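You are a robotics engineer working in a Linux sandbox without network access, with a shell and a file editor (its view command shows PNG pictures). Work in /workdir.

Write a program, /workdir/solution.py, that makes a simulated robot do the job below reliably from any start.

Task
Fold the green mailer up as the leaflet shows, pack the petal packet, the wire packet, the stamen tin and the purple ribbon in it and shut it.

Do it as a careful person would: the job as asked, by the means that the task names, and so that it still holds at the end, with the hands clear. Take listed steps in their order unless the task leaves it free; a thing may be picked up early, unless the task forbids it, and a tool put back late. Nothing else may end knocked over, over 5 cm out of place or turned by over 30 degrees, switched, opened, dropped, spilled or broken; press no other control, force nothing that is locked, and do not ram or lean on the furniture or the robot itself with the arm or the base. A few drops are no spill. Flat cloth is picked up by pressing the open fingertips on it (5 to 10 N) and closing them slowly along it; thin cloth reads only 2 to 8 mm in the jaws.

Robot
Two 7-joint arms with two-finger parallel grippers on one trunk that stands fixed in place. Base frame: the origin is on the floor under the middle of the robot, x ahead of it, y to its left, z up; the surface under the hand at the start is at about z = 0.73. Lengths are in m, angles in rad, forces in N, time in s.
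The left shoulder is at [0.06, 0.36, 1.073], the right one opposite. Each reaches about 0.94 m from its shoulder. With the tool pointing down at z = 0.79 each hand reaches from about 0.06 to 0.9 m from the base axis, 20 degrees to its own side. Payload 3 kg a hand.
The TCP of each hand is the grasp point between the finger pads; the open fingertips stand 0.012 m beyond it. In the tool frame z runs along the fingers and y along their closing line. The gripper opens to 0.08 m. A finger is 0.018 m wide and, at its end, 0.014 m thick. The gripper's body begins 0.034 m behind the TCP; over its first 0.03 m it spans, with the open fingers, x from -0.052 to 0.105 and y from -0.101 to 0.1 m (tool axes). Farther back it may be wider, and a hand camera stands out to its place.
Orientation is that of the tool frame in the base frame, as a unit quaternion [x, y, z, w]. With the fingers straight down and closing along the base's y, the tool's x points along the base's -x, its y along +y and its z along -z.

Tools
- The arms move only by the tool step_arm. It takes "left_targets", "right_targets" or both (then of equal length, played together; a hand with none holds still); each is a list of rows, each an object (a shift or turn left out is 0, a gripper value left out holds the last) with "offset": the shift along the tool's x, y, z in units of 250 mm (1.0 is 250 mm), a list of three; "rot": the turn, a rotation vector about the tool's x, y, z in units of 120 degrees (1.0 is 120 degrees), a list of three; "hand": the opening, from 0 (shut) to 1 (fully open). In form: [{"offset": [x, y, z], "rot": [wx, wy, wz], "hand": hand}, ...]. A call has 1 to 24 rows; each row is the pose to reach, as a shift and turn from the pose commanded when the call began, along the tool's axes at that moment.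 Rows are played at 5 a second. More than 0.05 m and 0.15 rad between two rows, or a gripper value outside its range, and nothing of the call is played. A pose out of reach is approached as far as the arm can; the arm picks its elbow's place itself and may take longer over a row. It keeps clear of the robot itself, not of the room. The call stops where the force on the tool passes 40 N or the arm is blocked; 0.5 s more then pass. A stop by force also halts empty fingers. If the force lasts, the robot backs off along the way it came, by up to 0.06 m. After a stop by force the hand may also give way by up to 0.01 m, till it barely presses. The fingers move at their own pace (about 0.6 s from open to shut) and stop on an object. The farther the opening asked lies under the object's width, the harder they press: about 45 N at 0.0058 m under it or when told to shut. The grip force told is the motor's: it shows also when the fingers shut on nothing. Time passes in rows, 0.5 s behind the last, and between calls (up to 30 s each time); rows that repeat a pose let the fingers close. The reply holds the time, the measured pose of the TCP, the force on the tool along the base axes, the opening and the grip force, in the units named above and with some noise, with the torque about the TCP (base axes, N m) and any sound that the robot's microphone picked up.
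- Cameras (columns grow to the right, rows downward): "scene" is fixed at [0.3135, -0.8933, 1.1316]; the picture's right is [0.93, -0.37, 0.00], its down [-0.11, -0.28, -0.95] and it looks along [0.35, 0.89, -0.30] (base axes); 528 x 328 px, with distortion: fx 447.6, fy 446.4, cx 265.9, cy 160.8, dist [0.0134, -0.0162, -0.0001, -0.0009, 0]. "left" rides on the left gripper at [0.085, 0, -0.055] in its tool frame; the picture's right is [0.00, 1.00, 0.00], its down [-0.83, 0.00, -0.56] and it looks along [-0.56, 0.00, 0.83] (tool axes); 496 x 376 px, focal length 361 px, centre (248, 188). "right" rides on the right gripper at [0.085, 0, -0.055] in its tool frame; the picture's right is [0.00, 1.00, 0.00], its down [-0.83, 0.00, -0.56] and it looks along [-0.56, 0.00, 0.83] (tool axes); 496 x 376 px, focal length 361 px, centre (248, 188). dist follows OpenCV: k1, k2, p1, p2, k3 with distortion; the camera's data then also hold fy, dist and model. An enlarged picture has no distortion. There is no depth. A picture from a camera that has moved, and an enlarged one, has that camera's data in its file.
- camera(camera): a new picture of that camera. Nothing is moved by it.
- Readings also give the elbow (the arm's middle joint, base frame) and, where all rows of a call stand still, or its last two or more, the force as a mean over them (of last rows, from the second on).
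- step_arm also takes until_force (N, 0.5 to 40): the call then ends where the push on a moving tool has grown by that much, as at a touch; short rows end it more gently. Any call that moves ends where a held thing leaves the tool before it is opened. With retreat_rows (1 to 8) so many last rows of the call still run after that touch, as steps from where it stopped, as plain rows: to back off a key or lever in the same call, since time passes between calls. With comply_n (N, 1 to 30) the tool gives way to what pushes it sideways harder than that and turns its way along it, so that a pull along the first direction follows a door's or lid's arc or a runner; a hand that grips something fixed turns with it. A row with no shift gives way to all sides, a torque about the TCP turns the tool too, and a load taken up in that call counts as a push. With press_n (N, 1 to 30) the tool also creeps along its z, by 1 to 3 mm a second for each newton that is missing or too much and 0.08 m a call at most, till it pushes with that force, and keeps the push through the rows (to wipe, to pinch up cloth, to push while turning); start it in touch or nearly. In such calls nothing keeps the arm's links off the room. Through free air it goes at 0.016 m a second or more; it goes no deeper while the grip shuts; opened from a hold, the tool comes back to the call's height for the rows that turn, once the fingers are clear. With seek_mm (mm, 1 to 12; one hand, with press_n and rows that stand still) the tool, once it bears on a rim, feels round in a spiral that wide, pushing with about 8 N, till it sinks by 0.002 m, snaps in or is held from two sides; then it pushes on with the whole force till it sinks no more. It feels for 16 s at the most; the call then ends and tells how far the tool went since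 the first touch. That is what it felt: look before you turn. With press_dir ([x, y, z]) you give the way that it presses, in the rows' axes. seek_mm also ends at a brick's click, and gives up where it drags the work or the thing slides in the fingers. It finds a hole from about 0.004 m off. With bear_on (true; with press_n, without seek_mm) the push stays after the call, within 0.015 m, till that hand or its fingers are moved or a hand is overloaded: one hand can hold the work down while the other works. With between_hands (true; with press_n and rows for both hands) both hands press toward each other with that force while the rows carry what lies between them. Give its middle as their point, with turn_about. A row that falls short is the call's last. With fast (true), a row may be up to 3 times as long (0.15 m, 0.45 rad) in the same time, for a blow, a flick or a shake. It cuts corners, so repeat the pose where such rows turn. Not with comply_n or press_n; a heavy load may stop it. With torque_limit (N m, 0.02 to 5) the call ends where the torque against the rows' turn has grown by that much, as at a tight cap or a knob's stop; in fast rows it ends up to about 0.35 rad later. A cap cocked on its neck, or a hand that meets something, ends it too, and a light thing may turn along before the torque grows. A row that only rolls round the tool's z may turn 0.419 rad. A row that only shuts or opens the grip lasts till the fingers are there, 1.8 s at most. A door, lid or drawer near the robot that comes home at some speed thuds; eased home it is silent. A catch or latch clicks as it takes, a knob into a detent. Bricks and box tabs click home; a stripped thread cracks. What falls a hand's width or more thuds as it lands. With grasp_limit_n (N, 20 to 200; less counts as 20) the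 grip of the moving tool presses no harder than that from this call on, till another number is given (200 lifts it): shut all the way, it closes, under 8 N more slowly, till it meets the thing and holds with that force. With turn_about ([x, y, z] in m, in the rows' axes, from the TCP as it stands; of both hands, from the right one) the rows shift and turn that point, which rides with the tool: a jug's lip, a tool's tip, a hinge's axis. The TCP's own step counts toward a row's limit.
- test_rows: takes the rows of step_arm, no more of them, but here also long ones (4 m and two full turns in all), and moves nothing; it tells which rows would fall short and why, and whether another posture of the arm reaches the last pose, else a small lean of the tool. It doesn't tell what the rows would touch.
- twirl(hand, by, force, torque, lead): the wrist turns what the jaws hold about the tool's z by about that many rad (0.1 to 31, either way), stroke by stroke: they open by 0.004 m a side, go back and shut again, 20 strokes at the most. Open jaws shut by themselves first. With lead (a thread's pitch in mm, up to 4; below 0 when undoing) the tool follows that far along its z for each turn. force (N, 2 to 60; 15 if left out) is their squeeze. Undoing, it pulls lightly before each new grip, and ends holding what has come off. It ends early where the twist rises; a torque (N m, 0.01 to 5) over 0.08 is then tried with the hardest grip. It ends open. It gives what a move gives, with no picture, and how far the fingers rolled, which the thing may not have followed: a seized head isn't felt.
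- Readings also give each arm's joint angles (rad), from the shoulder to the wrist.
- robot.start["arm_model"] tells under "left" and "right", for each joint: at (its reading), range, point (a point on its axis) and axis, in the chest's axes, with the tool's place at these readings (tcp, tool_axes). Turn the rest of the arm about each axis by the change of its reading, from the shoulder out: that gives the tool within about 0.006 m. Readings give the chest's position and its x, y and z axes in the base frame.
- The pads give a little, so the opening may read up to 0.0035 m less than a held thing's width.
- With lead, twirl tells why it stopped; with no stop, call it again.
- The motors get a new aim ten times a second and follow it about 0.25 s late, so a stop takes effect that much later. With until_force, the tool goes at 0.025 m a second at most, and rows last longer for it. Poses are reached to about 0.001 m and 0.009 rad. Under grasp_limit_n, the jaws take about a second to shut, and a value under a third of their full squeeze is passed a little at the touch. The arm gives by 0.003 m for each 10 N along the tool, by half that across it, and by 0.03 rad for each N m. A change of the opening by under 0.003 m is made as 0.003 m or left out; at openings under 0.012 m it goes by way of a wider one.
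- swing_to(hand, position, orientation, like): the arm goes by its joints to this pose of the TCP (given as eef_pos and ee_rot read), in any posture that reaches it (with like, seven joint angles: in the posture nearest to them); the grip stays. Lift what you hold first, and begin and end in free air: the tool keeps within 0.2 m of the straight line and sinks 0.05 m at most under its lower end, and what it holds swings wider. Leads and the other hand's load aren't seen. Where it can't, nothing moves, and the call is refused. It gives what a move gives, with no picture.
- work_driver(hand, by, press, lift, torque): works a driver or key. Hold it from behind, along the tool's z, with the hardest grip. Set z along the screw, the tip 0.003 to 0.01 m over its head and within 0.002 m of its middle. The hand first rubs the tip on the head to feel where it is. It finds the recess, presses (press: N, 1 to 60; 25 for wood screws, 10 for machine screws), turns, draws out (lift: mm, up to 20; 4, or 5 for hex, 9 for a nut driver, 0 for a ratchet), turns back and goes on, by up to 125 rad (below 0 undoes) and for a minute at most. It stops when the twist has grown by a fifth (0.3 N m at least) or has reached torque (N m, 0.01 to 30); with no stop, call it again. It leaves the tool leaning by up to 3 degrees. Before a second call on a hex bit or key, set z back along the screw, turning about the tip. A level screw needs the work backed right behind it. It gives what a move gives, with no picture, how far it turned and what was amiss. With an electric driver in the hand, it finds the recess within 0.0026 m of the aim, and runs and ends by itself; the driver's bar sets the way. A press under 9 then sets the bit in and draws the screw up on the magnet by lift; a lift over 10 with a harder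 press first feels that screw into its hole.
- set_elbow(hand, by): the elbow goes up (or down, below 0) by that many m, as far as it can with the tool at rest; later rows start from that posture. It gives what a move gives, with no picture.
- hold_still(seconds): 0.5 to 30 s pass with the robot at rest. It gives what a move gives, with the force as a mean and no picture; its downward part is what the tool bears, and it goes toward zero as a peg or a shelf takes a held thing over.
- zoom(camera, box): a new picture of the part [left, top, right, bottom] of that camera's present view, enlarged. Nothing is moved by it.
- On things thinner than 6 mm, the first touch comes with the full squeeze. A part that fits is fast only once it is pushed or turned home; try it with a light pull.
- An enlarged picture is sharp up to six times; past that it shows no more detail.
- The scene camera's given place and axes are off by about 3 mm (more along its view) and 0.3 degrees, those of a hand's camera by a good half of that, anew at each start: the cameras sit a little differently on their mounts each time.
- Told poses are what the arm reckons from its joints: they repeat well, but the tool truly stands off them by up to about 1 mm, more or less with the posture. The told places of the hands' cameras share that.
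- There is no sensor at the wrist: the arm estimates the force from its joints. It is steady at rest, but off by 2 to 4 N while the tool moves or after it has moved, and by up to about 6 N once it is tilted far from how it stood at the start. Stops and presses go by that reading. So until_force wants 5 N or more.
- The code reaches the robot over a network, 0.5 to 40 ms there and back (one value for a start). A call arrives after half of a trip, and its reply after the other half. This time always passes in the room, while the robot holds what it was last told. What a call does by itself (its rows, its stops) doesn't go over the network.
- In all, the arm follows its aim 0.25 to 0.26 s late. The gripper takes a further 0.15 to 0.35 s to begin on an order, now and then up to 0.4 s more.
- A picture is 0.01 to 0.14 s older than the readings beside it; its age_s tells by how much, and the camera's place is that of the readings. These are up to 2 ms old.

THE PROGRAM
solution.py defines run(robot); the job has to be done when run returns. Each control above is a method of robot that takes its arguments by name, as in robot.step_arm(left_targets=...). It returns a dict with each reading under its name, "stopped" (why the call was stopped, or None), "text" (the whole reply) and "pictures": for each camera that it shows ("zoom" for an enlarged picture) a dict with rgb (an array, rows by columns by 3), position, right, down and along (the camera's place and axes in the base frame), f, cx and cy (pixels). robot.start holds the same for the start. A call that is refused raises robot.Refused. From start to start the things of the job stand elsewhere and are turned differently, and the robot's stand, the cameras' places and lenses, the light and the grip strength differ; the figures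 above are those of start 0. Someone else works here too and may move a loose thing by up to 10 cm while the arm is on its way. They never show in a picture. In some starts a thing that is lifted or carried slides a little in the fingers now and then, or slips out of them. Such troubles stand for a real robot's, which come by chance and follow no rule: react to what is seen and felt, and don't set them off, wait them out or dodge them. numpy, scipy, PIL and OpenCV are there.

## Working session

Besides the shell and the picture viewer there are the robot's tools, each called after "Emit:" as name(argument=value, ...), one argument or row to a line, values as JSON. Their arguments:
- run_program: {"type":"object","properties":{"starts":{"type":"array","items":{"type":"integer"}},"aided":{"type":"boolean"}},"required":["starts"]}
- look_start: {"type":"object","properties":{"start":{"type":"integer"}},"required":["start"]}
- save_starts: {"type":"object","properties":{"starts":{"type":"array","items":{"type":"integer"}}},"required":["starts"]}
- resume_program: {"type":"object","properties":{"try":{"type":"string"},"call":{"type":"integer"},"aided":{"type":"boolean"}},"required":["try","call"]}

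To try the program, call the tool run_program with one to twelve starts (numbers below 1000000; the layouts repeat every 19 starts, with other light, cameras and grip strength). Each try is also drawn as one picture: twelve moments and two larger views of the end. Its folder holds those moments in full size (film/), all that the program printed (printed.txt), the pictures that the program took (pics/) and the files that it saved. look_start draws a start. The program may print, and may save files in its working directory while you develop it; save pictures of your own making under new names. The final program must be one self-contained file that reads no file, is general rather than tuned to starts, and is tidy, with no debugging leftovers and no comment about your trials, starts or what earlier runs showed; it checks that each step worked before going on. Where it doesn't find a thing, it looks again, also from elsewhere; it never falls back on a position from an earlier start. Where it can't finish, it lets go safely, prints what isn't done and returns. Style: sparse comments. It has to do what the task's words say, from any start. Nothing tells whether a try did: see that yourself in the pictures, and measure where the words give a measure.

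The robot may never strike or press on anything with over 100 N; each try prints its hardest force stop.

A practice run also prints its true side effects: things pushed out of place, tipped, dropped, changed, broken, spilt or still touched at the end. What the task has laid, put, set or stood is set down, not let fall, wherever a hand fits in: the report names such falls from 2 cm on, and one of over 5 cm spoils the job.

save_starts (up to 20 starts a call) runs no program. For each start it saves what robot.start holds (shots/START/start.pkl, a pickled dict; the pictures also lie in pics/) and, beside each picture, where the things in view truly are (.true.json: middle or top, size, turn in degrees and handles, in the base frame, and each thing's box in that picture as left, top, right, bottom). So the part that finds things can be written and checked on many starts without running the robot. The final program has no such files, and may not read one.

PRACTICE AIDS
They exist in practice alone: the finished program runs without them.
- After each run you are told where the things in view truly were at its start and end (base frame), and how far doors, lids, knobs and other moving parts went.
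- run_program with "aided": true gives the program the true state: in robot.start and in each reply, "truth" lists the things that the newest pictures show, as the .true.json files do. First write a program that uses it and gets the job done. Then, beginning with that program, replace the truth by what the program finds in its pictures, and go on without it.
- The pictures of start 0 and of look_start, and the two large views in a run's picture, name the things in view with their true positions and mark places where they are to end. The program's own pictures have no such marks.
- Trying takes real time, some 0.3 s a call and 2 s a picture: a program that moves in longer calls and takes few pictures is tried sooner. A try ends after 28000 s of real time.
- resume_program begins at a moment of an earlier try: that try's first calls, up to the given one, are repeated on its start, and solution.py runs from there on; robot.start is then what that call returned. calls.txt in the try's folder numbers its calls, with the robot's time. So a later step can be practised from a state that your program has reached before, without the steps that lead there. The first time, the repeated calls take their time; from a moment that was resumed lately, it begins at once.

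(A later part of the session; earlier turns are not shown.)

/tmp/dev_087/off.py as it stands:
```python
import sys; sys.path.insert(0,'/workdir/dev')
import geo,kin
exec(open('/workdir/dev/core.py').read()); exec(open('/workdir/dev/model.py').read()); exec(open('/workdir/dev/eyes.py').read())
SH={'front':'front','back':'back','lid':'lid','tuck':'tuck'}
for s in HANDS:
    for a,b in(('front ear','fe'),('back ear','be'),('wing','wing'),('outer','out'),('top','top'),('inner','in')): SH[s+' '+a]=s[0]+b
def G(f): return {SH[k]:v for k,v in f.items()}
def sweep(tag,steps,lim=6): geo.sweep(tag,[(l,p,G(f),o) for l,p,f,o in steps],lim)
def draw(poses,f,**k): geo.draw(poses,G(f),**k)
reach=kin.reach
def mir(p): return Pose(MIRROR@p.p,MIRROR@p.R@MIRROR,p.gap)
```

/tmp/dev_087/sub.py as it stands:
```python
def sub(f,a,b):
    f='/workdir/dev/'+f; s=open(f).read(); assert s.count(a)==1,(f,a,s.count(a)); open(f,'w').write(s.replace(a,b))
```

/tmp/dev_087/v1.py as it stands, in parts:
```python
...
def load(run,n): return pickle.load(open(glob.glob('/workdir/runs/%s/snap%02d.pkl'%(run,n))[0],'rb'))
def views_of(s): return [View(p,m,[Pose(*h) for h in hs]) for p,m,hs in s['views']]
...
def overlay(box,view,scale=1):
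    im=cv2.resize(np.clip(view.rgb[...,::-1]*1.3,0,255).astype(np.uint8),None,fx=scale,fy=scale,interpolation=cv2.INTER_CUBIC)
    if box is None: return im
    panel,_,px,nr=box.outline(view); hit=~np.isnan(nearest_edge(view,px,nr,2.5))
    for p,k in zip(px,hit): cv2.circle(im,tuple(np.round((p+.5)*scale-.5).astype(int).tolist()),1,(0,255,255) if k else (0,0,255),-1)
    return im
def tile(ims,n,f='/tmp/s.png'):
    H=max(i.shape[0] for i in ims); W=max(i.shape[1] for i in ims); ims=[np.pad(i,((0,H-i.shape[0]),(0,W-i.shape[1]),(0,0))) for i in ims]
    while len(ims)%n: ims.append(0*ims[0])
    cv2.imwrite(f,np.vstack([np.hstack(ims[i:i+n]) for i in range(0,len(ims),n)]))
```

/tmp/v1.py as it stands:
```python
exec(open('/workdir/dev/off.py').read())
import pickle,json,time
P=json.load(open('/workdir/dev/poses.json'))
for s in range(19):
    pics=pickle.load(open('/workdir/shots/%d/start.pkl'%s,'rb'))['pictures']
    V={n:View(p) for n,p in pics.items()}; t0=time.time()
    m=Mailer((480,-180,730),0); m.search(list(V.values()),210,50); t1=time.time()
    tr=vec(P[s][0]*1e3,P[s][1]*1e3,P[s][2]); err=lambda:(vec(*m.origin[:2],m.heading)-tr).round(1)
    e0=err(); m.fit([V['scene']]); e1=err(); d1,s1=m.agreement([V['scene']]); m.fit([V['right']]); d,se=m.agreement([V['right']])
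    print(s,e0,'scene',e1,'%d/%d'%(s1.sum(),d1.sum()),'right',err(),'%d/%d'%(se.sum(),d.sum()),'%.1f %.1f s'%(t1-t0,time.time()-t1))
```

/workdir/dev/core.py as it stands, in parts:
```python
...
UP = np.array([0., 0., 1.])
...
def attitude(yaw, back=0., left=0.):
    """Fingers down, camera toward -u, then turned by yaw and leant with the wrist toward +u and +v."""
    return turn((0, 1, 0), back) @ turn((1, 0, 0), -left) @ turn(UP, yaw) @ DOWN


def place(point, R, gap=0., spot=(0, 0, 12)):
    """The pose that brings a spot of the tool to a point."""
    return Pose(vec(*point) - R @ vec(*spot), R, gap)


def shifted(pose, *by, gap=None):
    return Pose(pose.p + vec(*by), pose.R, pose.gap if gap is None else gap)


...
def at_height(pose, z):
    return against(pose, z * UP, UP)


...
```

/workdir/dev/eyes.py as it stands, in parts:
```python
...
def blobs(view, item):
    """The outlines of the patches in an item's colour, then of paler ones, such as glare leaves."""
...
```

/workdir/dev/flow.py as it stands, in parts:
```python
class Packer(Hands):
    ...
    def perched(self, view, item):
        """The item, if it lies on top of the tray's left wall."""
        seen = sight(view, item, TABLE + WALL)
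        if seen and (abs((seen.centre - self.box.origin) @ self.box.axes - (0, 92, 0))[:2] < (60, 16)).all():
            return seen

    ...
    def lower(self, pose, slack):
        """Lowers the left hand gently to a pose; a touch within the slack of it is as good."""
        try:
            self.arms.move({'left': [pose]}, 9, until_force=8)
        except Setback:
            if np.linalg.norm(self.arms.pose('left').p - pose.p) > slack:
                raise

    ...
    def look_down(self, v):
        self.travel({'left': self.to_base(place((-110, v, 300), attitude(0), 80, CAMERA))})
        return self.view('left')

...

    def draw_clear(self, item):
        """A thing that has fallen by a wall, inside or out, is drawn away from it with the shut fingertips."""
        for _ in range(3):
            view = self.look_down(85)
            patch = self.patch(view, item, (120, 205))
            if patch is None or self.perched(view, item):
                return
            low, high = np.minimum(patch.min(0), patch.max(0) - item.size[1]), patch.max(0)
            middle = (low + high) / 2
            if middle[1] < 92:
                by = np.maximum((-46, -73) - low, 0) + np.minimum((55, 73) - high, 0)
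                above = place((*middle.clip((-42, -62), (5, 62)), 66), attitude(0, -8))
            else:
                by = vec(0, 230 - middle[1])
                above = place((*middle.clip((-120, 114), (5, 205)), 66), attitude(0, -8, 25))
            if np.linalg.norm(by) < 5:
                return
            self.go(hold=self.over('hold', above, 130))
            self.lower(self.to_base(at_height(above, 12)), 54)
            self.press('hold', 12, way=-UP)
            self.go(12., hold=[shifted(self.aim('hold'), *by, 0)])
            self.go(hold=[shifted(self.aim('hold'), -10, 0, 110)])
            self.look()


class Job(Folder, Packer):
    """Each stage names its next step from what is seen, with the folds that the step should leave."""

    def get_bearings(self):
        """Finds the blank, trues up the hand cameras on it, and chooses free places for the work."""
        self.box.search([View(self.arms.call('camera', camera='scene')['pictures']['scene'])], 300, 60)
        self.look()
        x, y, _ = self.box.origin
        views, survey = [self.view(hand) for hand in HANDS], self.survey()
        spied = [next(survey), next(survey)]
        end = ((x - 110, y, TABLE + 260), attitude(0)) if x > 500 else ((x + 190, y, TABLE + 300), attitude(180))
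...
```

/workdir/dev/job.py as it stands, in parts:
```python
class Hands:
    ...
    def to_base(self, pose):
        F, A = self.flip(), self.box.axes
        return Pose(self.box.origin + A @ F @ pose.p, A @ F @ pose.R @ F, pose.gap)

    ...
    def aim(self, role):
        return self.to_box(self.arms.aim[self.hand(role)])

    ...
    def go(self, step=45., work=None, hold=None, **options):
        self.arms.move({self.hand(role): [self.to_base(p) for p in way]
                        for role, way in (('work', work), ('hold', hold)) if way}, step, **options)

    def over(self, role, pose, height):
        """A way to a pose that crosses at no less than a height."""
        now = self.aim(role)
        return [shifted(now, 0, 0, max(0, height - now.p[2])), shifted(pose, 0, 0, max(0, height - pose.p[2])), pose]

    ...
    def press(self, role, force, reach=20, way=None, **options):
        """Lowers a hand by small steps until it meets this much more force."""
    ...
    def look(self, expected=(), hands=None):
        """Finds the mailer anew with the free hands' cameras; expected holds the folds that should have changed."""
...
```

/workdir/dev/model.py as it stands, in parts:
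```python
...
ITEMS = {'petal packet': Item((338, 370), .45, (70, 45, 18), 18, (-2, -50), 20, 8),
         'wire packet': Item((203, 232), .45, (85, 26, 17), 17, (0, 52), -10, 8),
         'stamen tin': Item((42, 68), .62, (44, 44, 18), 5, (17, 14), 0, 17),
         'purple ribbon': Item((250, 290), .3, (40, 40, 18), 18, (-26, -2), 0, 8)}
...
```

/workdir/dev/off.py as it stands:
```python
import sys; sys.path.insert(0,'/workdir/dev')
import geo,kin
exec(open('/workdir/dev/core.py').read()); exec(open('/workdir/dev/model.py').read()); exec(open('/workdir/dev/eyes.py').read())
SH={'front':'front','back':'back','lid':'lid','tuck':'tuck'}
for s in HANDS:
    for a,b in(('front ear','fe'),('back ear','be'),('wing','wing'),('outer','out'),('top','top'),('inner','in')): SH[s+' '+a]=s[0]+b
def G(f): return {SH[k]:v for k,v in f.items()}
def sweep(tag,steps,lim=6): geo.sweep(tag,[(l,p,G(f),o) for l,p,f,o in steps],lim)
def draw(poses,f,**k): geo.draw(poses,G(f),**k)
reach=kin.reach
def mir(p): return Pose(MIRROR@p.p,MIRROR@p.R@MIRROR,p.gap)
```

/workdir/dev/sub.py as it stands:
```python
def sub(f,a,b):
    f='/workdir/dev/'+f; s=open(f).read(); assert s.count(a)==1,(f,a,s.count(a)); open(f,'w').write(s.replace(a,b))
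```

```bash
cd /workdir; cat dev/v8.py; ls runs/089*; ls runs/089*/pics | tail -30; cat dev/aid.py
```

```text
exec(open('/workdir/dev/v1.py').read())
ims=[]
for n in map(int,sys.argv[2:]):
    s=load(sys.argv[1],n); v=views_of(s)[0]; b=box_of(s['box']); im=overlay(None,v); o=''
    for name,item in ITEMS.items():
        for k,out in enumerate(blobs(v,item)):
            g=((v.on_level(out,TABLE+20)-b.origin)@b.axes)[:,:2]; cv2.polylines(im,[out.astype(np.int32)],True,(255,255,255))
            if k<2: o+=' %s%s/%d'%(name[:2],np.r_[g.min(0),g.max(0)].round().astype(int).tolist(),cv2.contourArea(g.astype(np.float32)))
    print(n,o.replace(', ',',')); ims.append(im)
tile(ims,3)
calls.txt
film
film.png
log.txt
pics
printed.txt
snap01.pkl
snap02.pkl
snap03.pkl
snap04.pkl
snap05.pkl
snap06.pkl
snap07.pkl
snap08.pkl
snap09.pkl
snap10.pkl
snap100.pkl
snap101.pkl
snap102.pkl
snap103.pkl
snap104.pkl
snap105.pkl
snap106.pkl
snap107.pkl
snap108.pkl
snap109.pkl
snap11.pkl
snap110.pkl
snap111.pkl
snap112.pkl
snap113.pkl
snap114.pkl
snap115.pkl
snap116.pkl
snap117.pkl
snap118.pkl
snap119.pkl
snap12.pkl
snap120.pkl
snap121.pkl
snap122.pkl
snap123.pkl
snap124.pkl
snap125.pkl
snap126.pkl
snap127.pkl
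snap128.pkl
snap129.pkl
snap13.pkl
snap130.pkl
snap131.pkl
snap132.pkl
snap133.pkl
snap134.pkl
snap135.pkl
snap136.pkl
snap137.pkl
snap138.pkl
snap139.pkl
snap14.pkl
snap140.pkl
snap141.pkl
snap142.pkl
snap143.pkl
snap144.pkl
snap145.pkl
snap146.pkl
snap147.pkl
snap148.pkl
snap149.pkl
snap15.pkl
snap150.pkl
snap151.pkl
snap152.pkl
snap153.pkl
snap154.pkl
snap155.pkl
snap156.pkl
snap157.pkl
snap158.pkl
snap159.pkl
snap16.pkl
snap160.pkl
snap161.pkl
snap162.pkl
snap163.pkl
snap17.pkl
snap18.pkl
snap19.pkl
snap20.pkl
snap21.pkl
snap22.pkl
snap23.pkl
snap24.pkl
snap25.pkl
snap26.pkl
snap27.pkl
snap28.pkl
snap29.pkl
snap30.pkl
snap31.pkl
snap32.pkl
snap33.pkl
snap34.pkl
snap35.pkl
snap36.pkl
snap37.pkl
snap38.pkl
snap39.pkl
snap40.pkl
snap41.pkl
snap42.pkl
snap43.pkl
snap44.pkl
snap45.pkl
snap46.pkl
snap47.pkl
snap48.pkl
snap49.pkl
snap50.pkl
snap51.pkl
snap52.pkl
snap53.pkl
snap54.pkl
snap55.pkl
snap56.pkl
snap57.pkl
snap58.pkl
snap59.pkl
snap60.pkl
snap61.pkl
snap62.pkl
snap63.pkl
snap64.pkl
snap65.pkl
snap66.pkl
snap67.pkl
snap68.pkl
snap69.pkl
snap70.pkl
snap71.pkl
snap72.pkl
snap73.pkl
snap74.pkl
snap75.pkl
snap76.pkl
snap77.pkl
snap78.pkl
snap79.pkl
snap80.pkl
snap81.pkl
snap82.pkl
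snap83.pkl
snap84.pkl
snap85.pkl
snap86.pkl
snap87.pkl
snap88.pkl
snap89.pkl
snap90.pkl
snap91.pkl
snap92.pkl
snap93.pkl
snap94.pkl
snap95.pkl
snap96.pkl
snap97.pkl
snap98.pkl
snap99.pkl
solution.py
793_left.json
793_left.png
795_left.json
795_left.png
796_right.json
796_right.png
798_left.json
798_left.png
800_left.json
800_left.png
802_left.json
802_left.png
804_left.json
804_left.png
806_left.json
806_left.png
808_left.json
808_left.png
810_left.json
810_left.png
813_left.json
813_left.png
815_left.json
815_left.png
816_right.json
816_right.png
818_left.json
818_left.png
820_left.json
820_left.png
import pickle
TRUE={'front':'front wall','back':'back wall','lid':'lid','tuck':'tuck flap'}
for _s in HANDS:
    for _a,_b in(('front ear','front ear'),('back ear','back ear'),('wing','lid wing'),('outer','outer wall'),('top','wall top'),('inner','inner wall')): TRUE[_s+' '+_a]=_s+' '+_b
PIV={'front':(-56.5,0),'back':(56.5,0),'lid':(114.5,0),'tuck':(224,0)}
for _s,_g in zip(HANDS,(1,-1)):
    for _n,_p in(('front ear',(-86.2,92.5)),('back ear',(86.3,92.5)),('wing',(167.9,84.5)),('outer',(0,96)),('top',(0,154)),('inner',(0,160.5))): PIV[_s+' '+_n]=(_p[0],_p[1]*_g)
T={}; NCALL=[0]
_call=Arms.call
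def _aided(self,control,**k):
    if NCALL[0]>900 or self.reply['time_s']>1400: raise RuntimeError('dev budget')
    r=_call(self,control,**k); NCALL[0]+=1
    if r.get('truth') is not None:
        for t in T.values(): t['live']=False
        for t in r['truth']: T[t['name'].replace('green mailer ','')]=dict(t,live=True)
    return r
Arms.call=_aided
def true_folds(): return {n:T[m]['now'] for n,m in TRUE.items() if m in T}
def chain(n): return n=='floor' or (T.get(TRUE[n],{}).get('live') and chain(PANELS[n].parent))
def true_pose():
    f=true_folds(); a=[(0,0)]; b=[T['green mailer']['centre'][:2]]
    for n,m in TRUE.items():
        if chain(n):
            a.append(on_panel(n,f,*PIV[n])[0][:2]); b.append(T[m]['pivot'][:2])
    a=np.array(a,float); b=np.array(b)*1e3; h=(T['green mailer']['yaw']+180)%180-90
    if len(a)>2:
        x=(a-a.mean(0))@[1,1j]; y=(b-b.mean(0))@[1,1j]; h1=np.degrees(np.angle((y*x.conj()).sum())); h=float(np.clip(h1,h-.5,h+.5))
    return b.mean(0)-turn(UP,h)[:2,:2]@a.mean(0),h
SEEN={}
def log(o,show=False):
    open('log.txt','a').write(o+'\n')
    if show or VERBOSE: _print(o)
VERBOSE=False
def say(job,tag):
    r=job.arms.reply; o='[%d] %s t=%.0f'%(NCALL[0],tag,r['time_s'])
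    for h in HANDS:
        if job.arms.aim[h].p[2]<TABLE+240:
            o+=' %s%s'%(h[0].upper(),(job.box.axes.T@job.arms.force(h)).round().astype(int).tolist())
            e=job.arms.pose(h).p-job.arms.aim[h].p; a=np.degrees(Rotation.from_matrix(job.arms.pose(h).R@job.arms.aim[h].R.T).magnitude())
            if np.linalg.norm(job.arms.force(h))<5 and (np.linalg.norm(e)>1.5 or a>.7): o+='e(%.1f,%.1f,%.1f|%.1f)'%(*e,a)
            if r[h+'_finger_force']>2: o+='w%.1f/%dN'%(r[h+'_gripper_width']*1e3,r[h+'_finger_force'])
    if 'green mailer' in T:
        c,h=true_pose(); d=job.box.axes.T[:2,:2]@(c-job.box.origin[:2])
        o+=' off(%.1f,%.1f,%.1f)%s '%(*d,h-job.box.heading,' tilt%d'%T['green mailer']['tilt'] if T['green mailer']['tilt'] else '')
        o+=' '.join('%s=%.0f'%(''.join(w[0] for w in n.split()) if ' ' in n else n,a) for n,a in true_folds().items() if T[TRUE[n]]['live'] and abs(a-SEEN.get(n,0))>=1.5 and not SEEN.update({n:a}))
    f=true_folds()
    if tag.strip() in('seat_tabs','press') and f.get(job.side+' inner',0)>30:
        a=np.cumsum([f[job.side+' '+k] for k in('outer','top','inner')]); o+=' TAB %.1f/%.1f/%.1f w%.1f'%(96+cs(a)[0]@(58,6.5,59.5),a[0],a[1]-a[0],job.where('work').gap)
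    log(o.replace(', ',','))
def heard(job): pass
STD=('time_s','left_','right_','left joints','right joints','chest ')
_call2=Arms.call
def _odd(self,control,**k):
    r=_call2(self,control,**k)
    if control=='step_arm':
        for h in HANDS:
            q=self.joints(h)
            if abs(q[4])>1.0 and h+'_targets' in k: log('    twisted '+h+str(q.round(1).tolist()))
    if control not in('camera','zoom'):
        for l in r.get('text','').split('\n'):
            if l.strip() and not l.startswith(STD+('stops so far',)): log('    > %d %s'%(NCALL[0],l[:190]))
    return r
Arms.call=_odd
def would(job,tag,**ways):
    t={}
    for role,way in ways.items():
        h=job.hand(role); p,R,_=job.arms.aim[h]
        t[h+'_targets']=[{'offset':(R.T@(r.p-p)/250).tolist(),'rot':(np.degrees(Rotation.from_matrix(R.T@r.R).as_rotvec())/120).tolist(),'hand':float(r.gap/80)} for r in map(job.to_base,way)]
    _print('would',tag,job.arms.robot.test_rows(**t)['text'][:330].replace('\n',' '))
JOB=[]
_move=Arms.move
def _logged(self,ways,*a,**k):
    import sys
    f=sys._getframe(1); names=[]
    while f and len(names)<2:
        if f.f_code.co_name not in('go','_logged','<lambda>'): names.append(f.f_code.co_name)
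        f=f.f_back
    try: _move(self,ways,*a,**k)
    finally:
        if JOB and names[0] not in('stand_by','travel'): say(JOB[0],'  '+names[0])
        elif JOB: log('    q '+' '.join(h[0]+str(self.joints(h).round(1).tolist()).replace(' ','')+'e(%.1f,%.1f,%.1f|%.2f)'%(*(self.pose(h).p-self.aim[h].p),np.degrees(Rotation.from_matrix(self.pose(h).R@self.aim[h].R.T).magnitude())) for h in ways))
Arms.move=_logged
NS=[0]
def dump(job,tag,views,**k):
    NS[0]+=1; c,h=true_pose() if 'green mailer' in T else (None,None)
    pickle.dump(dict(tag=tag,views=[v.raw for v in views],pose=(c,h),folds=true_folds(),live={n:T[m]['live'] for n,m in TRUE.items() if m in T},
        things={n:t for n,t in T.items() if n in ITEMS},**k),open('snap%02d.pkl'%NS[0],'wb'))
def short(n): return ''.join(w[0] for w in n.split()) if ' ' in n else n
_vi=View.__init__
def _lvi(self,picture,mount=None,hands=()):
    _vi(self,picture,mount,hands); self.raw=(picture,self.mount.copy(),[tuple(h) for h in hands])
View.__init__=_lvi
_ji=Hands.__init__
def _lji(self,robot):
    _ji(self,robot); JOB.append(self)
Hands.__init__=_lji
_ref=Mailer.refound
def _lref(self,views,doubtful):
    b=_ref(self,views,doubtful); dump(JOB[0],'look',views,prior=(self.origin.copy(),self.heading,dict(self.folds)),doubtful=list(doubtful),got=b and (b.origin.copy(),b.heading,dict(b.folds)))
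    o='[%d] LOOK %02d '%(NCALL[0],NS[0])
    if b is None: o+='LOST'
    else:
        o+='%d/%d (%.0f,%.0f,%.1f) '%(*b.agreement(views)[::-1],*b.origin[:2],b.heading)+' '.join('%s=%.0f'%(short(n),a) for n,a in b.folds.items() if n in doubtful[:4] or abs(a-self.folds[n])>4)
        if 'green mailer' in T:
            c,h=true_pose(); f=true_folds(); o+=' err(%.1f,%.1f,%.1f) '%(*(b.axes.T[:2,:2]@(b.origin[:2]-c)),b.heading-h)+' '.join('%s:%.0f/%.0f'%(short(n),b.folds[n],a) for n,a in f.items() if T[TRUE[n]]['live'] and abs(a-b.folds[n])>4)
    log(o); return b
Mailer.refound=_lref
_sight=sight
def sight(view,item,*a):
    g=_sight(view,item,*a)
    if a and g is None: return
    n=[k for k in ITEMS if ITEMS[k] is item][0]; dump(JOB[0],n,[view])
    log('[%d] SIGHT %02d %s '%(NCALL[0],NS[0],n)+('None' if g is None else '%s yaw %.0f m%.1f h%d'%(g.centre.round().tolist(),g.yaw,g.misfit,g.size[2])+(' err%s'%(g.centre-vec(*T[n]['centre'])*1e3).round(1).tolist() if n in T else '')))
    return g
_miss=Packer.missing
def _lmiss(self):
    m=_miss(self); o='[%d] MISSING %s'%(NCALL[0],[short(n) for n in m])
    if 'green mailer' in T:
        c,h=true_pose(); o+=' '.join(' %s%s t%d y%d'%(short(n),(turn(UP,-h)@(vec(*T[n]['centre'])*1e3-vec(*c,730))).round().astype(int).tolist(),T[n]['tilt'],T[n]['yaw']-h) for n in ITEMS if n in T and n not in m)
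    log(o); return m
Packer.missing=_lmiss
_print=print
def print(o): log('!! [%d] t=%.0f '%(NCALL[0],JOB[0].arms.reply['time_s'])+o); _print('[%d] '%NCALL[0]+o[:130])
for _n in('walls','side_wall','lid'):
    def _wrap(f):
        def g(self):
            s=f(self); log('== [%d] t=%.0f %s'%(NCALL[0],self.arms.reply['time_s'],s and s[0])); pickle.dump(state(self),open('state%03d.pkl'%NCALL[0],'wb')); return s
        return g
    setattr(Job,_n,_wrap(getattr(Job,_n)))
def state(j): return dict(box=(j.box.origin.tolist(),j.box.heading,{k:float(v) for k,v in j.box.folds.items()}),mounts={h:m.tolist() for h,m in j.mounts.items()},side=j.side,hold=j.hold,places=(j.tray_place.tolist(),j.crease_place.tolist()),aim={h:(a.p.tolist(),a.R.tolist(),float(a.gap)) for h,a in j.arms.aim.items()},sounds=j.arms.clicks,n=NCALL[0])
def restore(robot,s):
    j=Job(robot); j.box=Mailer(*s['box'][:2]); j.box.folds=s['box'][2]; j.mounts={h:vec(*m) for h,m in s['mounts'].items()}; j.side,j.hold=s['side'],s['hold']
    j.tray_place,j.crease_place=map(np.array,s['places']); j.arms.aim={h:Pose(np.array(p),np.array(R),g) for h,(p,R,g) in s['aim'].items()}; j.arms.clicks=int(bool(s['sounds'])); NCALL[0]=s['n']; return j
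_swing=Arms.swing
def _lsw(self,h,*a):
    _swing(self,h,*a); log('    swung '+h+str(self.joints(h).round(1).tolist())+'e(%.1f,%.1f,%.1f|%.2f)'%(*(self.pose(h).p-self.aim[h].p),np.degrees(Rotation.from_matrix(self.pose(h).R@self.aim[h].R.T).magnitude())))
Arms.swing=_lsw
```

```bash
cd /workdir; python3 dev/v8.py 089 58 60 61 62 135 137
```

```text
Traceback (most recent call last):
  File "/workdir/dev/v8.py", line 4, in <module>
    s=load(sys.argv[1],n); v=views_of(s)[0]; b=box_of(s['box']); im=overlay(None,v); o=''
  File "<string>", line 3, in load
IndexError: list index out of range
```

View /tmp/s.png

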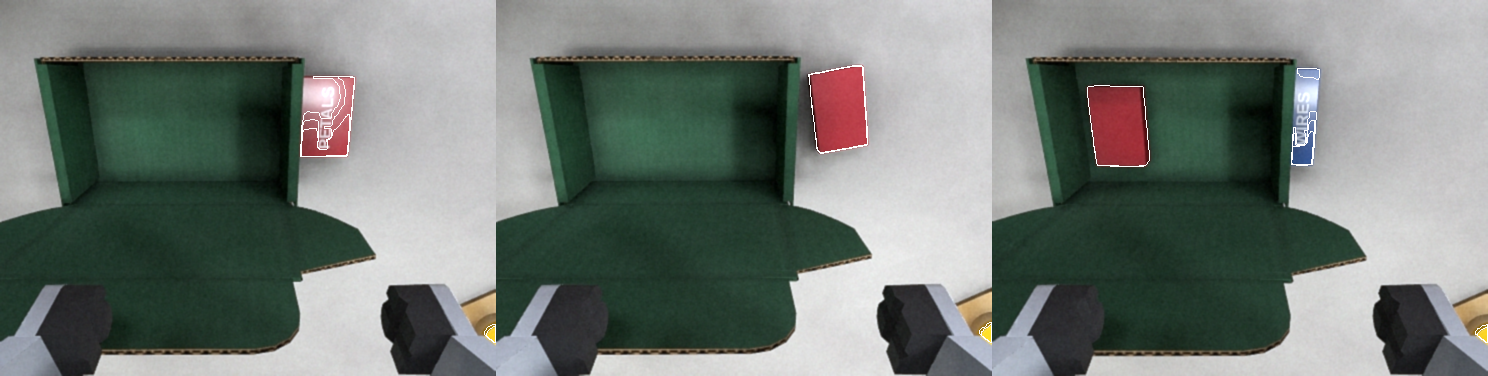

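```bash
cd /workdir; cat dev/v1.py; grep -n "SIGHT.*stamen" runs/089*/log.txt | head -12
```

```text
exec(open('/workdir/dev/off.py').read())
import pickle,glob,time,sys
def load(run,n): return pickle.load(open(glob.glob('/workdir/runs/%s/snap%02d.pkl'%(run,n))[0],'rb'))
def views_of(s): return [View(p,m,[Pose(*h) for h in hs]) for p,m,hs in s['views']]
def box_of(t):
    b=Mailer(t[0],t[1]); b.folds=dict(t[2]); return b
def true_box(s):
    b=Mailer((*s['pose'][0],TABLE),s['pose'][1]); b.folds.update(s['folds']); return b
def err(box,s):
    c,h=s['pose']; d=turn(UP,-h)[:2,:2]@(box.origin[:2]-c); return '(%.1f,%.1f,%.2f)'%(*d,box.heading-h)
def overlay(box,view,scale=1):
    im=cv2.resize(np.clip(view.rgb[...,::-1]*1.3,0,255).astype(np.uint8),None,fx=scale,fy=scale,interpolation=cv2.INTER_CUBIC)
    if box is None: return im
    panel,_,px,nr=box.outline(view); hit=~np.isnan(nearest_edge(view,px,nr,2.5))
    for p,k in zip(px,hit): cv2.circle(im,tuple(np.round((p+.5)*scale-.5).astype(int).tolist()),1,(0,255,255) if k else (0,0,255),-1)
    return im
def tile(ims,n,f='/tmp/s.png'):
    H=max(i.shape[0] for i in ims); W=max(i.shape[1] for i in ims); ims=[np.pad(i,((0,H-i.shape[0]),(0,W-i.shape[1]),(0,0))) for i in ims]
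    while len(ims)%n: ims.append(0*ims[0])
    cv2.imwrite(f,np.vstack([np.hstack(ims[i:i+n]) for i in range(0,len(ims),n)]))
254:[446] SIGHT 54 stamen tin [697.0, 132.0, 797.0] yaw -19 m2.6 h18 err[-44.2, 16.4, 52.0]
255:[446] SIGHT 55 stamen tin [740.0, 118.0, 745.0] yaw 20 m0.7 h18 err[-1.0, 1.7, -0.0]
258:[449] SIGHT 56 stamen tin [742.0, 117.0, 743.0] yaw 2 m0.3 h18 err[0.6, 1.3, -1.9]
278:[470] SIGHT 60 stamen tin None
280:[472] SIGHT 61 stamen tin None
282:[474] SIGHT 62 stamen tin None
284:[476] SIGHT 63 stamen tin None
286:[478] SIGHT 64 stamen tin None
288:[480] SIGHT 65 stamen tin None
298:[489] SIGHT 69 stamen tin None
300:[491] SIGHT 70 stamen tin None
302:[493] SIGHT 71 stamen tin None
```

```bash
cd /workdir; cat > /tmp/a.py <<'E'
exec(open('/workdir/dev/v1.py').read())
ims=[]
for n in (58,60,61,62,135,139):
    s=load('089*',n); v=views_of(s)[0]; im=overlay(None,v)
    for out in blobs(v,ITEMS['stamen tin']): cv2.polylines(im,[out.astype(np.int32)],True,(0,0,255))
    ims.append(im)
tile(ims,3)
E
python3 /tmp/a.py
```

```text
(no output)
```

View /tmp/s.png

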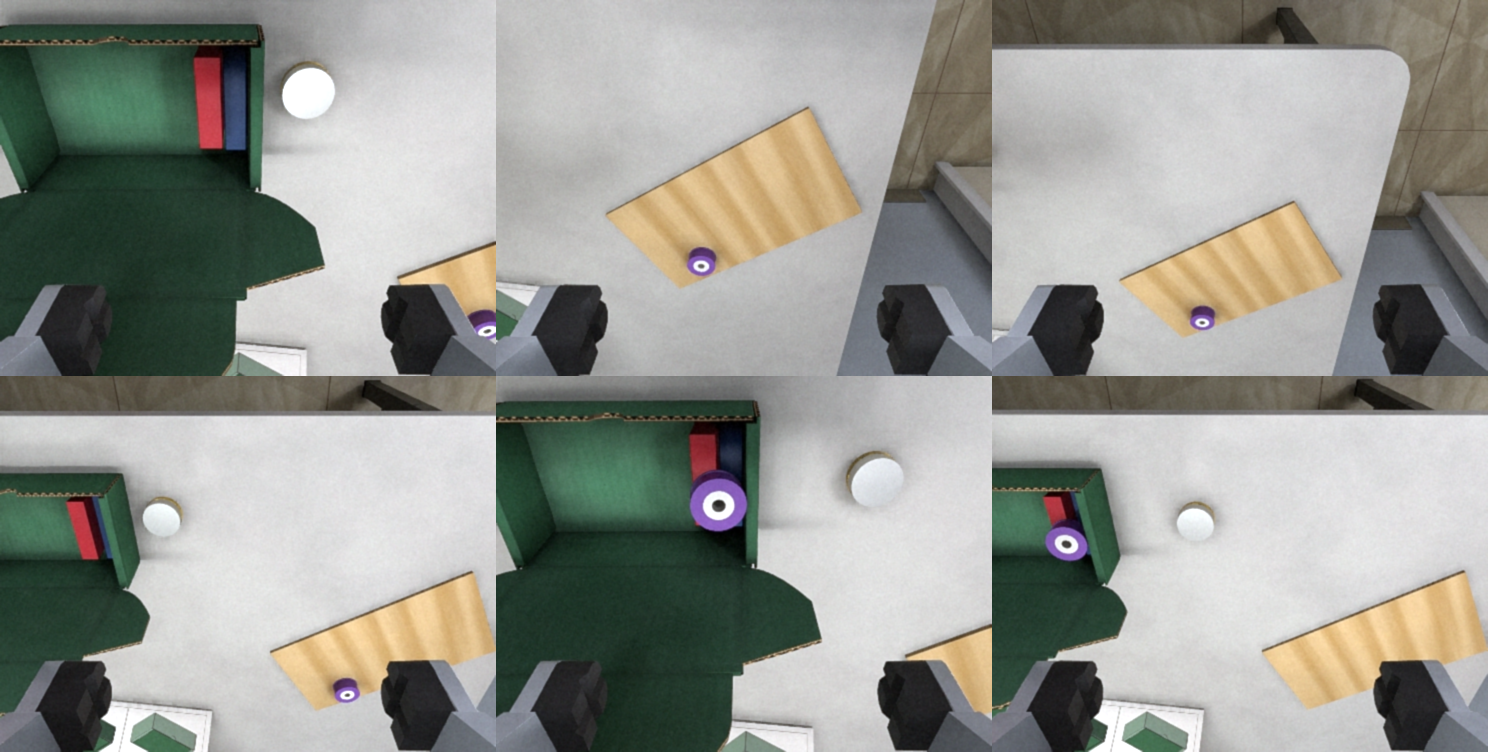

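```bash
cd /workdir; cat > /tmp/e.py <<'E'
exec(open('/workdir/dev/sub.py').read())
s=open('/workdir/dev/flow.py').read()
a=s.index('    def draw_clear'); b=s.index('\n\nclass Job')
new='''    def draw_clear(self, item):
        """A thing that has fallen close beside the tray is drawn away from it with the shut fingertips."""
        for _ in range(3):
            view = self.look_down(85)
            patch = self.patch(view, item, (120, 205))
            if patch is None or self.perched(view, item):
                return
            middle = (np.minimum(patch.min(0), patch.max(0) - item.size[1]) + patch.max(0)) / 2
            if middle[1] < 92:
                return
            above = place((*middle.clip((-120, 114), (5, 205)), 66), attitude(0, -8, 25))
            self.go(hold=self.over('hold', above, 130))
            self.lower(self.to_base(at_height(above, 12)), 54)
            self.press('hold', 12, way=-UP)
            self.go(12., hold=[shifted(self.aim('hold'), 0, 230 - middle[1], 0)])
            self.go(hold=[shifted(self.aim('hold'), -10, 0, 110)])
            self.look()
'''
open('/workdir/dev/flow.py','w').write(s[:a]+new+s[b:])
E
python3 /tmp/e.py; dev/b; cat dev/warn; cat dev/ev; cat dev/dl
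```

```text
#!/usr/bin/env python3
# warn RUNGLOB: steps with times, and anything odd
import sys,glob,re
for d in sorted(glob.glob('/workdir/runs/%s*'%sys.argv[1])):
    L=open(d+'/log.txt').read().split('\n')[:3000]; out=[]; steps=[]
    for i,l in enumerate(L):
        nxt=next((m[1] for x in L[i:i+9] if (m:=re.match(r'\[\d+\]   (\w+)',x))),'')
        if l.startswith('=='):
            w=l.split()[3:]; steps.append(''.join(x[0] for x in w if x!='the'))
        if 'LOST' in l: out.append(l.split(' ')[0]+'LOST')
        if l.startswith('!!'): out.append(l[3:90])
        if l.startswith('    >') and 'click' not in l and not('held thing' in l and nxt=='seat_tabs'):
            m=re.search(r'> (\d+) (\w+) hand out.*: (.*?); short by ([\d.]+) m and ([\d.]+)',l)
            out.append('%s:%s %s %s %d'%(m[1],nxt,m[2][0],m[3][:22],float(m[4])*1e3) if m else nxt+l[5:75])
        if (m:=re.search(r'LOOK \d+ (\d+)/(\d+).*err\((\S+),(\S+),(\S+)\)(.*)',l)):
            bad=[x for x in m[6].split() if abs(eval(x.split(':')[1].replace('/','-')))>9]
            if max(abs(float(m[3])),abs(float(m[4])))>2.9 or abs(float(m[5]))>1 or bad or int(m[1])<.82*int(m[2]): out.append(l.split(' ')[0]+'look %s/%s (%s,%s,%s)'%m.groups()[:5]+' '.join(bad))
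    print('=== '+d.split('/')[-1],' '.join(steps)); print('   '+' | '.join(dict.fromkeys(o for o in out if 'was moved' not in o or len(sys.argv)<3))[:1100])
#!/bin/bash
# ev run-glob [pattern]: step summary
for d in /workdir/runs/$1*; do echo "=== $(basename $d)"; grep -E "${2:-^==|^!!|LOOK|MISSING|SIGHT}" $d/log.txt | cut -c1-${3:-150}; done
#!/bin/bash
grep -E "DOWN|^!!${2:+|$2}" /workdir/runs/$1*/log.txt | sed -E 's/ t=[0-9]*//; s/e\([^)]*\)//g; s/trying to pack the//; s/ (pp|wp|st|pr)\[-?[0-9]+,(2[6-9]|[3-9][0-9])[0-9],[0-9]+\] t[0-9]+ y-?[0-9]+//g; s/ TAB.*//' | cut -c1-150
```

Emit:
run_program(
  starts=[59,51,52,45],
  aided=true,
)

```text
start 59: the program ran to its end; ended at 638 s after 330 calls; force stops 0; side effects: none; picture: runs/090_start59/film.png
truly, at the start (base frame, m): green mailer middle [0.447, -0.167, 0.731], turned -120.0 degrees; petal packet middle [0.627, 0.224, 0.745], turned -23.0 degrees; green mailer inside top [0.451, -0.169, 0.733], turned -120.0 degrees; wire packet middle [0.594, 0.145, 0.744], turned -23.0 degrees; stamen tin middle [0.498, 0.278, 0.745], turned -113.0 degrees; purple ribbon middle [0.465, 0.199, 0.745], turned 67.0 degrees; parts board middle [0.556, 0.21, 0.733], turned -113.0 degrees; green mailer left lid wing middle [0.647, -0.16, 0.731], turned to 0.0 degrees (shut 90.0, open 0.0); green mailer left back ear middle [0.578, -0.107, 0.731], turned to 0.0 degrees (shut 90.0, open 0.0); green mailer back wall middle [0.521, -0.209, 0.731], turned to -0.0 degrees (shut 90.0, open 0.0); green mailer lid middle [0.594, -0.251, 0.731], turned to -0.0 degrees (shut 90.0, open 0.0); green mailer left outer wall middle [0.509, -0.058, 0.731], turned to -0.0 degrees (shut 90.0, open 0.0);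 green mailer left wall top middle [0.525, -0.03, 0.731], turned to 0.0 degrees (shut 90.0, open 0.0); green mailer left inner wall middle [0.541, -0.003, 0.731], turned to 0.0 degrees (shut 90.0, open 0.0); green mailer tuck flap middle [0.664, -0.291, 0.731], turned to -0.0 degrees (shut 90.0, open 0.0); leaflet middle [0.866, -0.183, 0.863], turned -90.0 degrees
truly, at the end (base frame, m): green mailer left wall top middle [0.512, -0.128, 0.789], turned to 93.7 degrees (shut 90.0, open 0.0); green mailer right wall top middle [0.51, -0.313, 0.79], turned to 87.6 degrees (shut 90.0, open 0.0); green mailer left outer wall middle [0.512, -0.124, 0.761], turned to 89.5 degrees (shut 90.0, open 0.0); green mailer left lid wing middle [0.512, -0.137, 0.767], turned to 93.3 degrees (shut 90.0, open 0.0); green mailer right outer wall middle [0.51, -0.316, 0.761], turned to 89.5 degrees (shut 90.0, open 0.0); green mailer right lid wing middle [0.51, -0.303, 0.767], turned to 95.9 degrees (shut 90.0, open 0.0); green mailer left inner wall middle [0.512, -0.132, 0.761], turned to 85.6 degrees (shut 90.0, open 0.0); green mailer right inner wall middle [0.51, -0.309, 0.761], turned to 91.6 degrees (shut 90.0, open 0.0); green mailer lid middle [0.511, -0.22, 0.789], turned to 89.7 degrees (shut 90.0, open 0.0); parts board middle [0.556, 0.21, 0.733], turned -113.0 degrees; green mailer tuck flap middle [0.457, -0.22, 0.762], turned to 89.9 degrees (shut 90.0, open 0.0); green mailer front wall middle [0.454, -0.22, 0.76], turned to 89.1 degrees (shut 90.0, open 0.0); green mailer back wall middle [0.567, -0.221, 0.761], turned to 91.2 degrees (shut 90.0, open 0.0)
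truly, parts that move: green mailer left lid wing turns from 90 (shut) to 0 (open) degrees: 0 at the start, 0 to 159.1 on the way, 93.3 at the end; green mailer left back ear turns from 90 (shut) to 0 (open) degrees: 0 at the start, -72.4 to 155.4 on the way, 89.5 at the end; green mailer back wall turns from 90 (shut) to 0 (open) degrees: -0 at the start, -0 to 160.4 on the way, 91.2 at the end; green mailer lid turns from 90 (shut) to 0 (open) degrees: -0 at the start, -4.9 to 89.7 on the way, 89.7 at the end; green mailer left outer wall turns from 90 (shut) to 0 (open) degrees: -0 at the start, -0 to 90.4 on the way, 89.5 at the end; green mailer left wall top turns from 90 (shut) to 0 (open) degrees: 0 at the start, -0.6 to 98.3 on the way, 93.7 at the end; green mailer left inner wall turns from 90 (shut) to 0 (open) degrees: 0 at the start, 0 to 108.9 on the way, 85.6 at the end; green mailer tuck flap turns from 90 (shut) to 0 (open) degrees: -0 at the start, -0 to 105.7 on the way, 89.9 at the end
[330] The mailer is folded, packed and shut.

start 51: the program ran to its end; ended at 782 s after 426 calls; force stops 0; side effects: none; picture: runs/090_start51/film.png
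truly, at the start (base frame, m): green mailer middle [0.42, -0.12, 0.731], turned -90.0 degrees; petal packet middle [0.396, 0.345, 0.745], turned 83.0 degrees; green mailer inside top [0.424, -0.12, 0.733], turned -90.0 degrees; wire packet middle [0.481, 0.335, 0.744], turned 83.0 degrees; stamen tin middle [0.38, 0.206, 0.745], turned -7.0 degrees; purple ribbon middle [0.464, 0.196, 0.745], turned 173.0 degrees; parts board middle [0.429, 0.281, 0.733], turned -7.0 degrees; green mailer back wall middle [0.505, -0.121, 0.731], turned to -0.0 degrees (shut 90.0, open 0.0); green mailer left back ear middle [0.505, -0.003, 0.731], turned to 0.0 degrees (shut 90.0, open 0.0); green mailer left outer wall middle [0.42, 0.005, 0.731], turned to -0.0 degrees (shut 90.0, open 0.0); green mailer left wall top middle [0.421, 0.037, 0.731], turned to 0.0 degrees (shut 90.0, open 0.0); green mailer left lid wing middle [0.591, -0.015, 0.731], turned to 0.0 degrees (shut 90.0, open 0.0); green mailer lid middle [0.589, -0.121, 0.731], turned to -0.0 degrees (shut 90.0, open 0.0); green mailer left inner wall middle [0.421, 0.069, 0.731], turned to 0.0 degrees (shut 90.0, open 0.0); green mailer front wall middle [0.335, -0.12, 0.731], turned to 0.0 degrees (shut 90.0, open 0.0); green mailer left front ear middle [0.336, -0.003, 0.731], turned to -0.0 degrees (shut 90.0, open 0.0)
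truly, at the end (base frame, m): green mailer left wall top middle [0.51, -0.126, 0.789], turned to 93.1 degrees (shut 90.0, open 0.0); green mailer right wall top middle [0.509, -0.311, 0.79], turned to 87.3 degrees (shut 90.0, open 0.0); green mailer left outer wall middle [0.51, -0.123, 0.761], turned to 89.5 degrees (shut 90.0, open 0.0); green mailer right outer wall middle [0.509, -0.315, 0.761], turned to 89.5 degrees (shut 90.0, open 0.0); green mailer left lid wing middle [0.51, -0.136, 0.767], turned to 95.5 degrees (shut 90.0, open 0.0); green mailer right lid wing middle [0.509, -0.301, 0.767], turned to 95.1 degrees (shut 90.0, open 0.0); green mailer left inner wall middle [0.51, -0.13, 0.761], turned to 86.2 degrees (shut 90.0, open 0.0); green mailer right inner wall middle [0.509, -0.308, 0.761], turned to 92.0 degrees (shut 90.0, open 0.0); green mailer lid middle [0.51, -0.219, 0.789], turned to 89.8 degrees (shut 90.0, open 0.0); green mailer tuck flap middle [0.455, -0.218, 0.762], turned to 89.8 degrees (shut 90.0, open 0.0); green mailer front wall middle [0.452, -0.218, 0.76], turned to 89.2 degrees (shut 90.0, open 0.0); green mailer back wall middle [0.565, -0.219, 0.761], turned to 91.2 degrees (shut 90.0, open 0.0); leaflet middle [0.842, 0.0, 0.863], turned -90.0 degrees; parts board middle [0.429, 0.281, 0.733], turned -7.0 degrees
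truly, parts that move: green mailer back wall turns from 90 (shut) to 0 (open) degrees: -0 at the start, -0 to 160.5 on the way, 91.2 at the end; green mailer left back ear turns from 90 (shut) to 0 (open) degrees: 0 at the start, -72.7 to 157 on the way, 89.5 at the end; green mailer left outer wall turns from 90 (shut) to 0 (open) degrees: -0 at the start, -0 to 90.4 on the way, 89.5 at the end; green mailer left wall top turns from 90 (shut) to 0 (open) degrees: 0 at the start, -0.6 to 98.2 on the way, 93.1 at the end; green mailer left lid wing turns from 90 (shut) to 0 (open) degrees: 0 at the start, 0 to 160.6 on the way, 95.5 at the end; green mailer lid turns from 90 (shut) to 0 (open) degrees: -0 at the start, -4.9 to 89.8 on the way, 89.8 at the end; green mailer left inner wall turns from 90 (shut) to 0 (open) degrees: 0 at the start, 0 to 107.7 on the way, 86.2 at the end; green mailer front wall turns from 90 (shut) to 0 (open) degrees: 0 at the start, -2 to 142.4 on the way, 89.2 at the end
[267] trying to pack the stamen tin: an arm cannot follow its way
[302] trying to pack the stamen tin: an arm cannot follow its way
[344] trying to pack the purple ribbon: a hand was stopped: stopped in row 3 (left hand): the force on the tool changed by as much as wa
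[426] The mailer is folded, packed and shut.

start 52: the program ran to its end; ended at 697 s after 379 calls; force stops 0; side effects: none; picture: runs/090_start52/film.png
truly, at the start (base frame, m): green mailer middle [0.395, -0.201, 0.731], turned -75.0 degrees; petal packet middle [0.615, 0.079, 0.745], turned -162.0 degrees; green mailer inside top [0.399, -0.2, 0.733], turned -75.0 degrees; wire packet middle [0.589, 0.16, 0.744], turned -162.0 degrees; stamen tin middle [0.748, 0.122, 0.745], turned 108.0 degrees; purple ribbon middle [0.722, 0.203, 0.745], turned -72.0 degrees; green mailer right lid wing middle [0.587, -0.257, 0.731], turned to 0.0 degrees (shut 90.0, open 0.0); green mailer right back ear middle [0.507, -0.292, 0.731], turned to 0.0 degrees (shut 90.0, open 0.0); green mailer lid middle [0.558, -0.156, 0.731], turned to -0.0 degrees (shut 90.0, open 0.0); green mailer back wall middle [0.478, -0.178, 0.731], turned to -0.0 degrees (shut 90.0, open 0.0); green mailer tuck flap middle [0.636, -0.134, 0.731], turned to -0.0 degrees (shut 90.0, open 0.0); green mailer right outer wall middle [0.428, -0.321, 0.731], turned to -0.0 degrees (shut 90.0, open 0.0); green mailer right wall top middle [0.437, -0.353, 0.731], turned to 0.0 degrees (shut 90.0, open 0.0); parts board middle [0.66, 0.136, 0.733], turned 108.0 degrees; green mailer right inner wall middle [0.445, -0.383, 0.731], turned to 0.0 degrees (shut 90.0, open 0.0); green mailer left lid wing middle [0.531, -0.054, 0.731], turned to 0.0 degrees (shut 90.0, open 0.0)
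truly, at the end (base frame, m): green mailer left wall top middle [0.514, -0.144, 0.789], turned to 93.8 degrees (shut 90.0, open 0.0); green mailer right wall top middle [0.514, -0.329, 0.79], turned to 86.6 degrees (shut 90.0, open 0.0); green mailer left lid wing middle [0.513, -0.153, 0.769], turned to 93.7 degrees (shut 90.0, open 0.0); green mailer left outer wall middle [0.514, -0.14, 0.761], turned to 89.5 degrees (shut 90.0, open 0.0); green mailer right lid wing middle [0.513, -0.319, 0.769], turned to 95.1 degrees (shut 90.0, open 0.0); green mailer right outer wall middle [0.514, -0.332, 0.761], turned to 89.5 degrees (shut 90.0, open 0.0); green mailer right inner wall middle [0.514, -0.325, 0.761], turned to 92.7 degrees (shut 90.0, open 0.0); green mailer lid middle [0.514, -0.236, 0.79], turned to 88.5 degrees (shut 90.0, open 0.0); parts board middle [0.66, 0.136, 0.733], turned 108.0 degrees; green mailer tuck flap middle [0.46, -0.237, 0.764], turned to 91.0 degrees (shut 90.0, open 0.0); green mailer back wall middle [0.57, -0.236, 0.761], turned to 91.2 degrees (shut 90.0, open 0.0); green mailer front wall middle [0.457, -0.237, 0.76], turned to 89.2 degrees (shut 90.0, open 0.0); leaflet middle [0.839, -0.375, 0.863], turned -100.0 degrees
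truly, parts that move: green mailer right lid wing turns from 90 (shut) to 0 (open) degrees: 0 at the start, 0 to 159.9 on the way, 95.1 at the end; green mailer right back ear turns from 90 (shut) to 0 (open) degrees: 0 at the start, -70.6 to 155.1 on the way, 89.5 at the end; green mailer lid turns from 90 (shut) to 0 (open) degrees: -0 at the start, -4 to 88.5 on the way, 88.5 at the end; green mailer back wall turns from 90 (shut) to 0 (open) degrees: -0 at the start, -0 to 159.8 on the way, 91.2 at the end; green mailer tuck flap turns from 90 (shut) to 0 (open) degrees: -0 at the start, -0 to 111.7 on the way, 91 at the end; green mailer right outer wall turns from 90 (shut) to 0 (open) degrees: -0 at the start, -0 to 89.9 on the way, 89.5 at the end; green mailer right wall top turns from 90 (shut) to 0 (open) degrees: 0 at the start, 0 to 97.9 on the way, 86.6 at the end; green mailer right inner wall turns from 90 (shut) to 0 (open) degrees: 0 at the start, 0 to 108.7 on the way, 92.7 at the end
[106] trying to fold the front wall: an arm cannot follow its way
[379] The mailer is folded, packed and shut.

start 45: the program ran to its end; ended at 635 s after 333 calls; force stops 1, the hardest at 40 N; side effects: none; picture: runs/090_start45/film.png
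truly, at the start (base frame, m): green mailer middle [0.493, -0.231, 0.731], turned -109.0 degrees; petal packet middle [0.599, 0.181, 0.745], turned 164.0 degrees; green mailer inside top [0.497, -0.232, 0.733], turned -109.0 degrees; wire packet middle [0.623, 0.262, 0.744], turned 164.0 degrees; stamen tin middle [0.734, 0.141, 0.745], turned 74.0 degrees; purple ribbon middle [0.757, 0.223, 0.745], turned -106.0 degrees; green mailer back wall middle [0.574, -0.259, 0.731], turned to -0.0 degrees (shut 90.0, open 0.0); green mailer left back ear middle [0.612, -0.148, 0.731], turned to 0.0 degrees (shut 90.0, open 0.0); green mailer left outer wall middle [0.535, -0.113, 0.731], turned to -0.0 degrees (shut 90.0, open 0.0); green mailer left wall top middle [0.546, -0.082, 0.731], turned to 0.0 degrees (shut 90.0, open 0.0); green mailer front wall middle [0.413, -0.202, 0.731], turned to 0.0 degrees (shut 90.0, open 0.0); green mailer left front ear middle [0.453, -0.092, 0.731], turned to -0.0 degrees (shut 90.0, open 0.0); green mailer left inner wall middle [0.556, -0.052, 0.731], turned to 0.0 degrees (shut 90.0, open 0.0); green mailer left lid wing middle [0.689, -0.188, 0.731], turned to 0.0 degrees (shut 90.0, open 0.0); green mailer lid middle [0.653, -0.287, 0.731], turned to -0.0 degrees (shut 90.0, open 0.0); green mailer right back ear middle [0.533, -0.369, 0.731], turned to 0.0 degrees (shut 90.0, open 0.0)
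truly, at the end (base frame, m): green mailer right wall top middle [0.509, -0.309, 0.79], turned to 86.5 degrees (shut 90.0, open 0.0); green mailer left wall top middle [0.512, -0.123, 0.789], turned to 93.2 degrees (shut 90.0, open 0.0); green mailer right outer wall middle [0.509, -0.312, 0.761], turned to 89.5 degrees (shut 90.0, open 0.0); green mailer right lid wing middle [0.509, -0.298, 0.767], turned to 97.1 degrees (shut 90.0, open 0.0); green mailer right inner wall middle [0.509, -0.305, 0.761], turned to 92.8 degrees (shut 90.0, open 0.0); green mailer left outer wall middle [0.512, -0.12, 0.761], turned to 89.5 degrees (shut 90.0, open 0.0); green mailer left lid wing middle [0.512, -0.134, 0.767], turned to 95.5 degrees (shut 90.0, open 0.0); green mailer left inner wall middle [0.512, -0.127, 0.761], turned to 86.1 degrees (shut 90.0, open 0.0); green mailer lid middle [0.511, -0.216, 0.788], turned to 90.3 degrees (shut 90.0, open 0.0); green mailer back wall middle [0.566, -0.217, 0.761], turned to 91.2 degrees (shut 90.0, open 0.0); green mailer tuck flap middle [0.457, -0.215, 0.761], turned to 89.3 degrees (shut 90.0, open 0.0); green mailer front wall middle [0.454, -0.215, 0.76], turned to 89.2 degrees (shut 90.0, open 0.0); parts board middle [0.668, 0.202, 0.733], turned 74.0 degrees
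truly, parts that move: green mailer back wall turns from 90 (shut) to 0 (open) degrees: -0 at the start, -0 to 160.1 on the way, 91.2 at the end; green mailer left back ear turns from 90 (shut) to 0 (open) degrees: 0 at the start, -71.3 to 161.4 on the way, 89.5 at the end; green mailer left outer wall turns from 90 (shut) to 0 (open) degrees: -0 at the start, -0 to 90.5 on the way, 89.5 at the end; green mailer left wall top turns from 90 (shut) to 0 (open) degrees: 0 at the start, -0.5 to 98.2 on the way, 93.2 at the end; green mailer front wall turns from 90 (shut) to 0 (open) degrees: 0 at the start, -3.8 to 142.1 on the way, 89.2 at the end; green mailer left front ear turns from 90 (shut) to 0 (open) degrees: -0 at the start, -16 to 147.1 on the way, 89.5 at the end; green mailer left inner wall turns from 90 (shut) to 0 (open) degrees: 0 at the start, 0 to 108.3 on the way, 86.1 at the end; green mailer left lid wing turns from 90 (shut) to 0 (open) degrees: 0 at the start, 0 to 160.8 on the way, 95.5 at the end
[27] trying to lift the front wall: a hand was stopped: stopped in row 1 (right hand): the force on the tool passed its limit at 40 N (
[333] The mailer is folded, packed and shut.
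```

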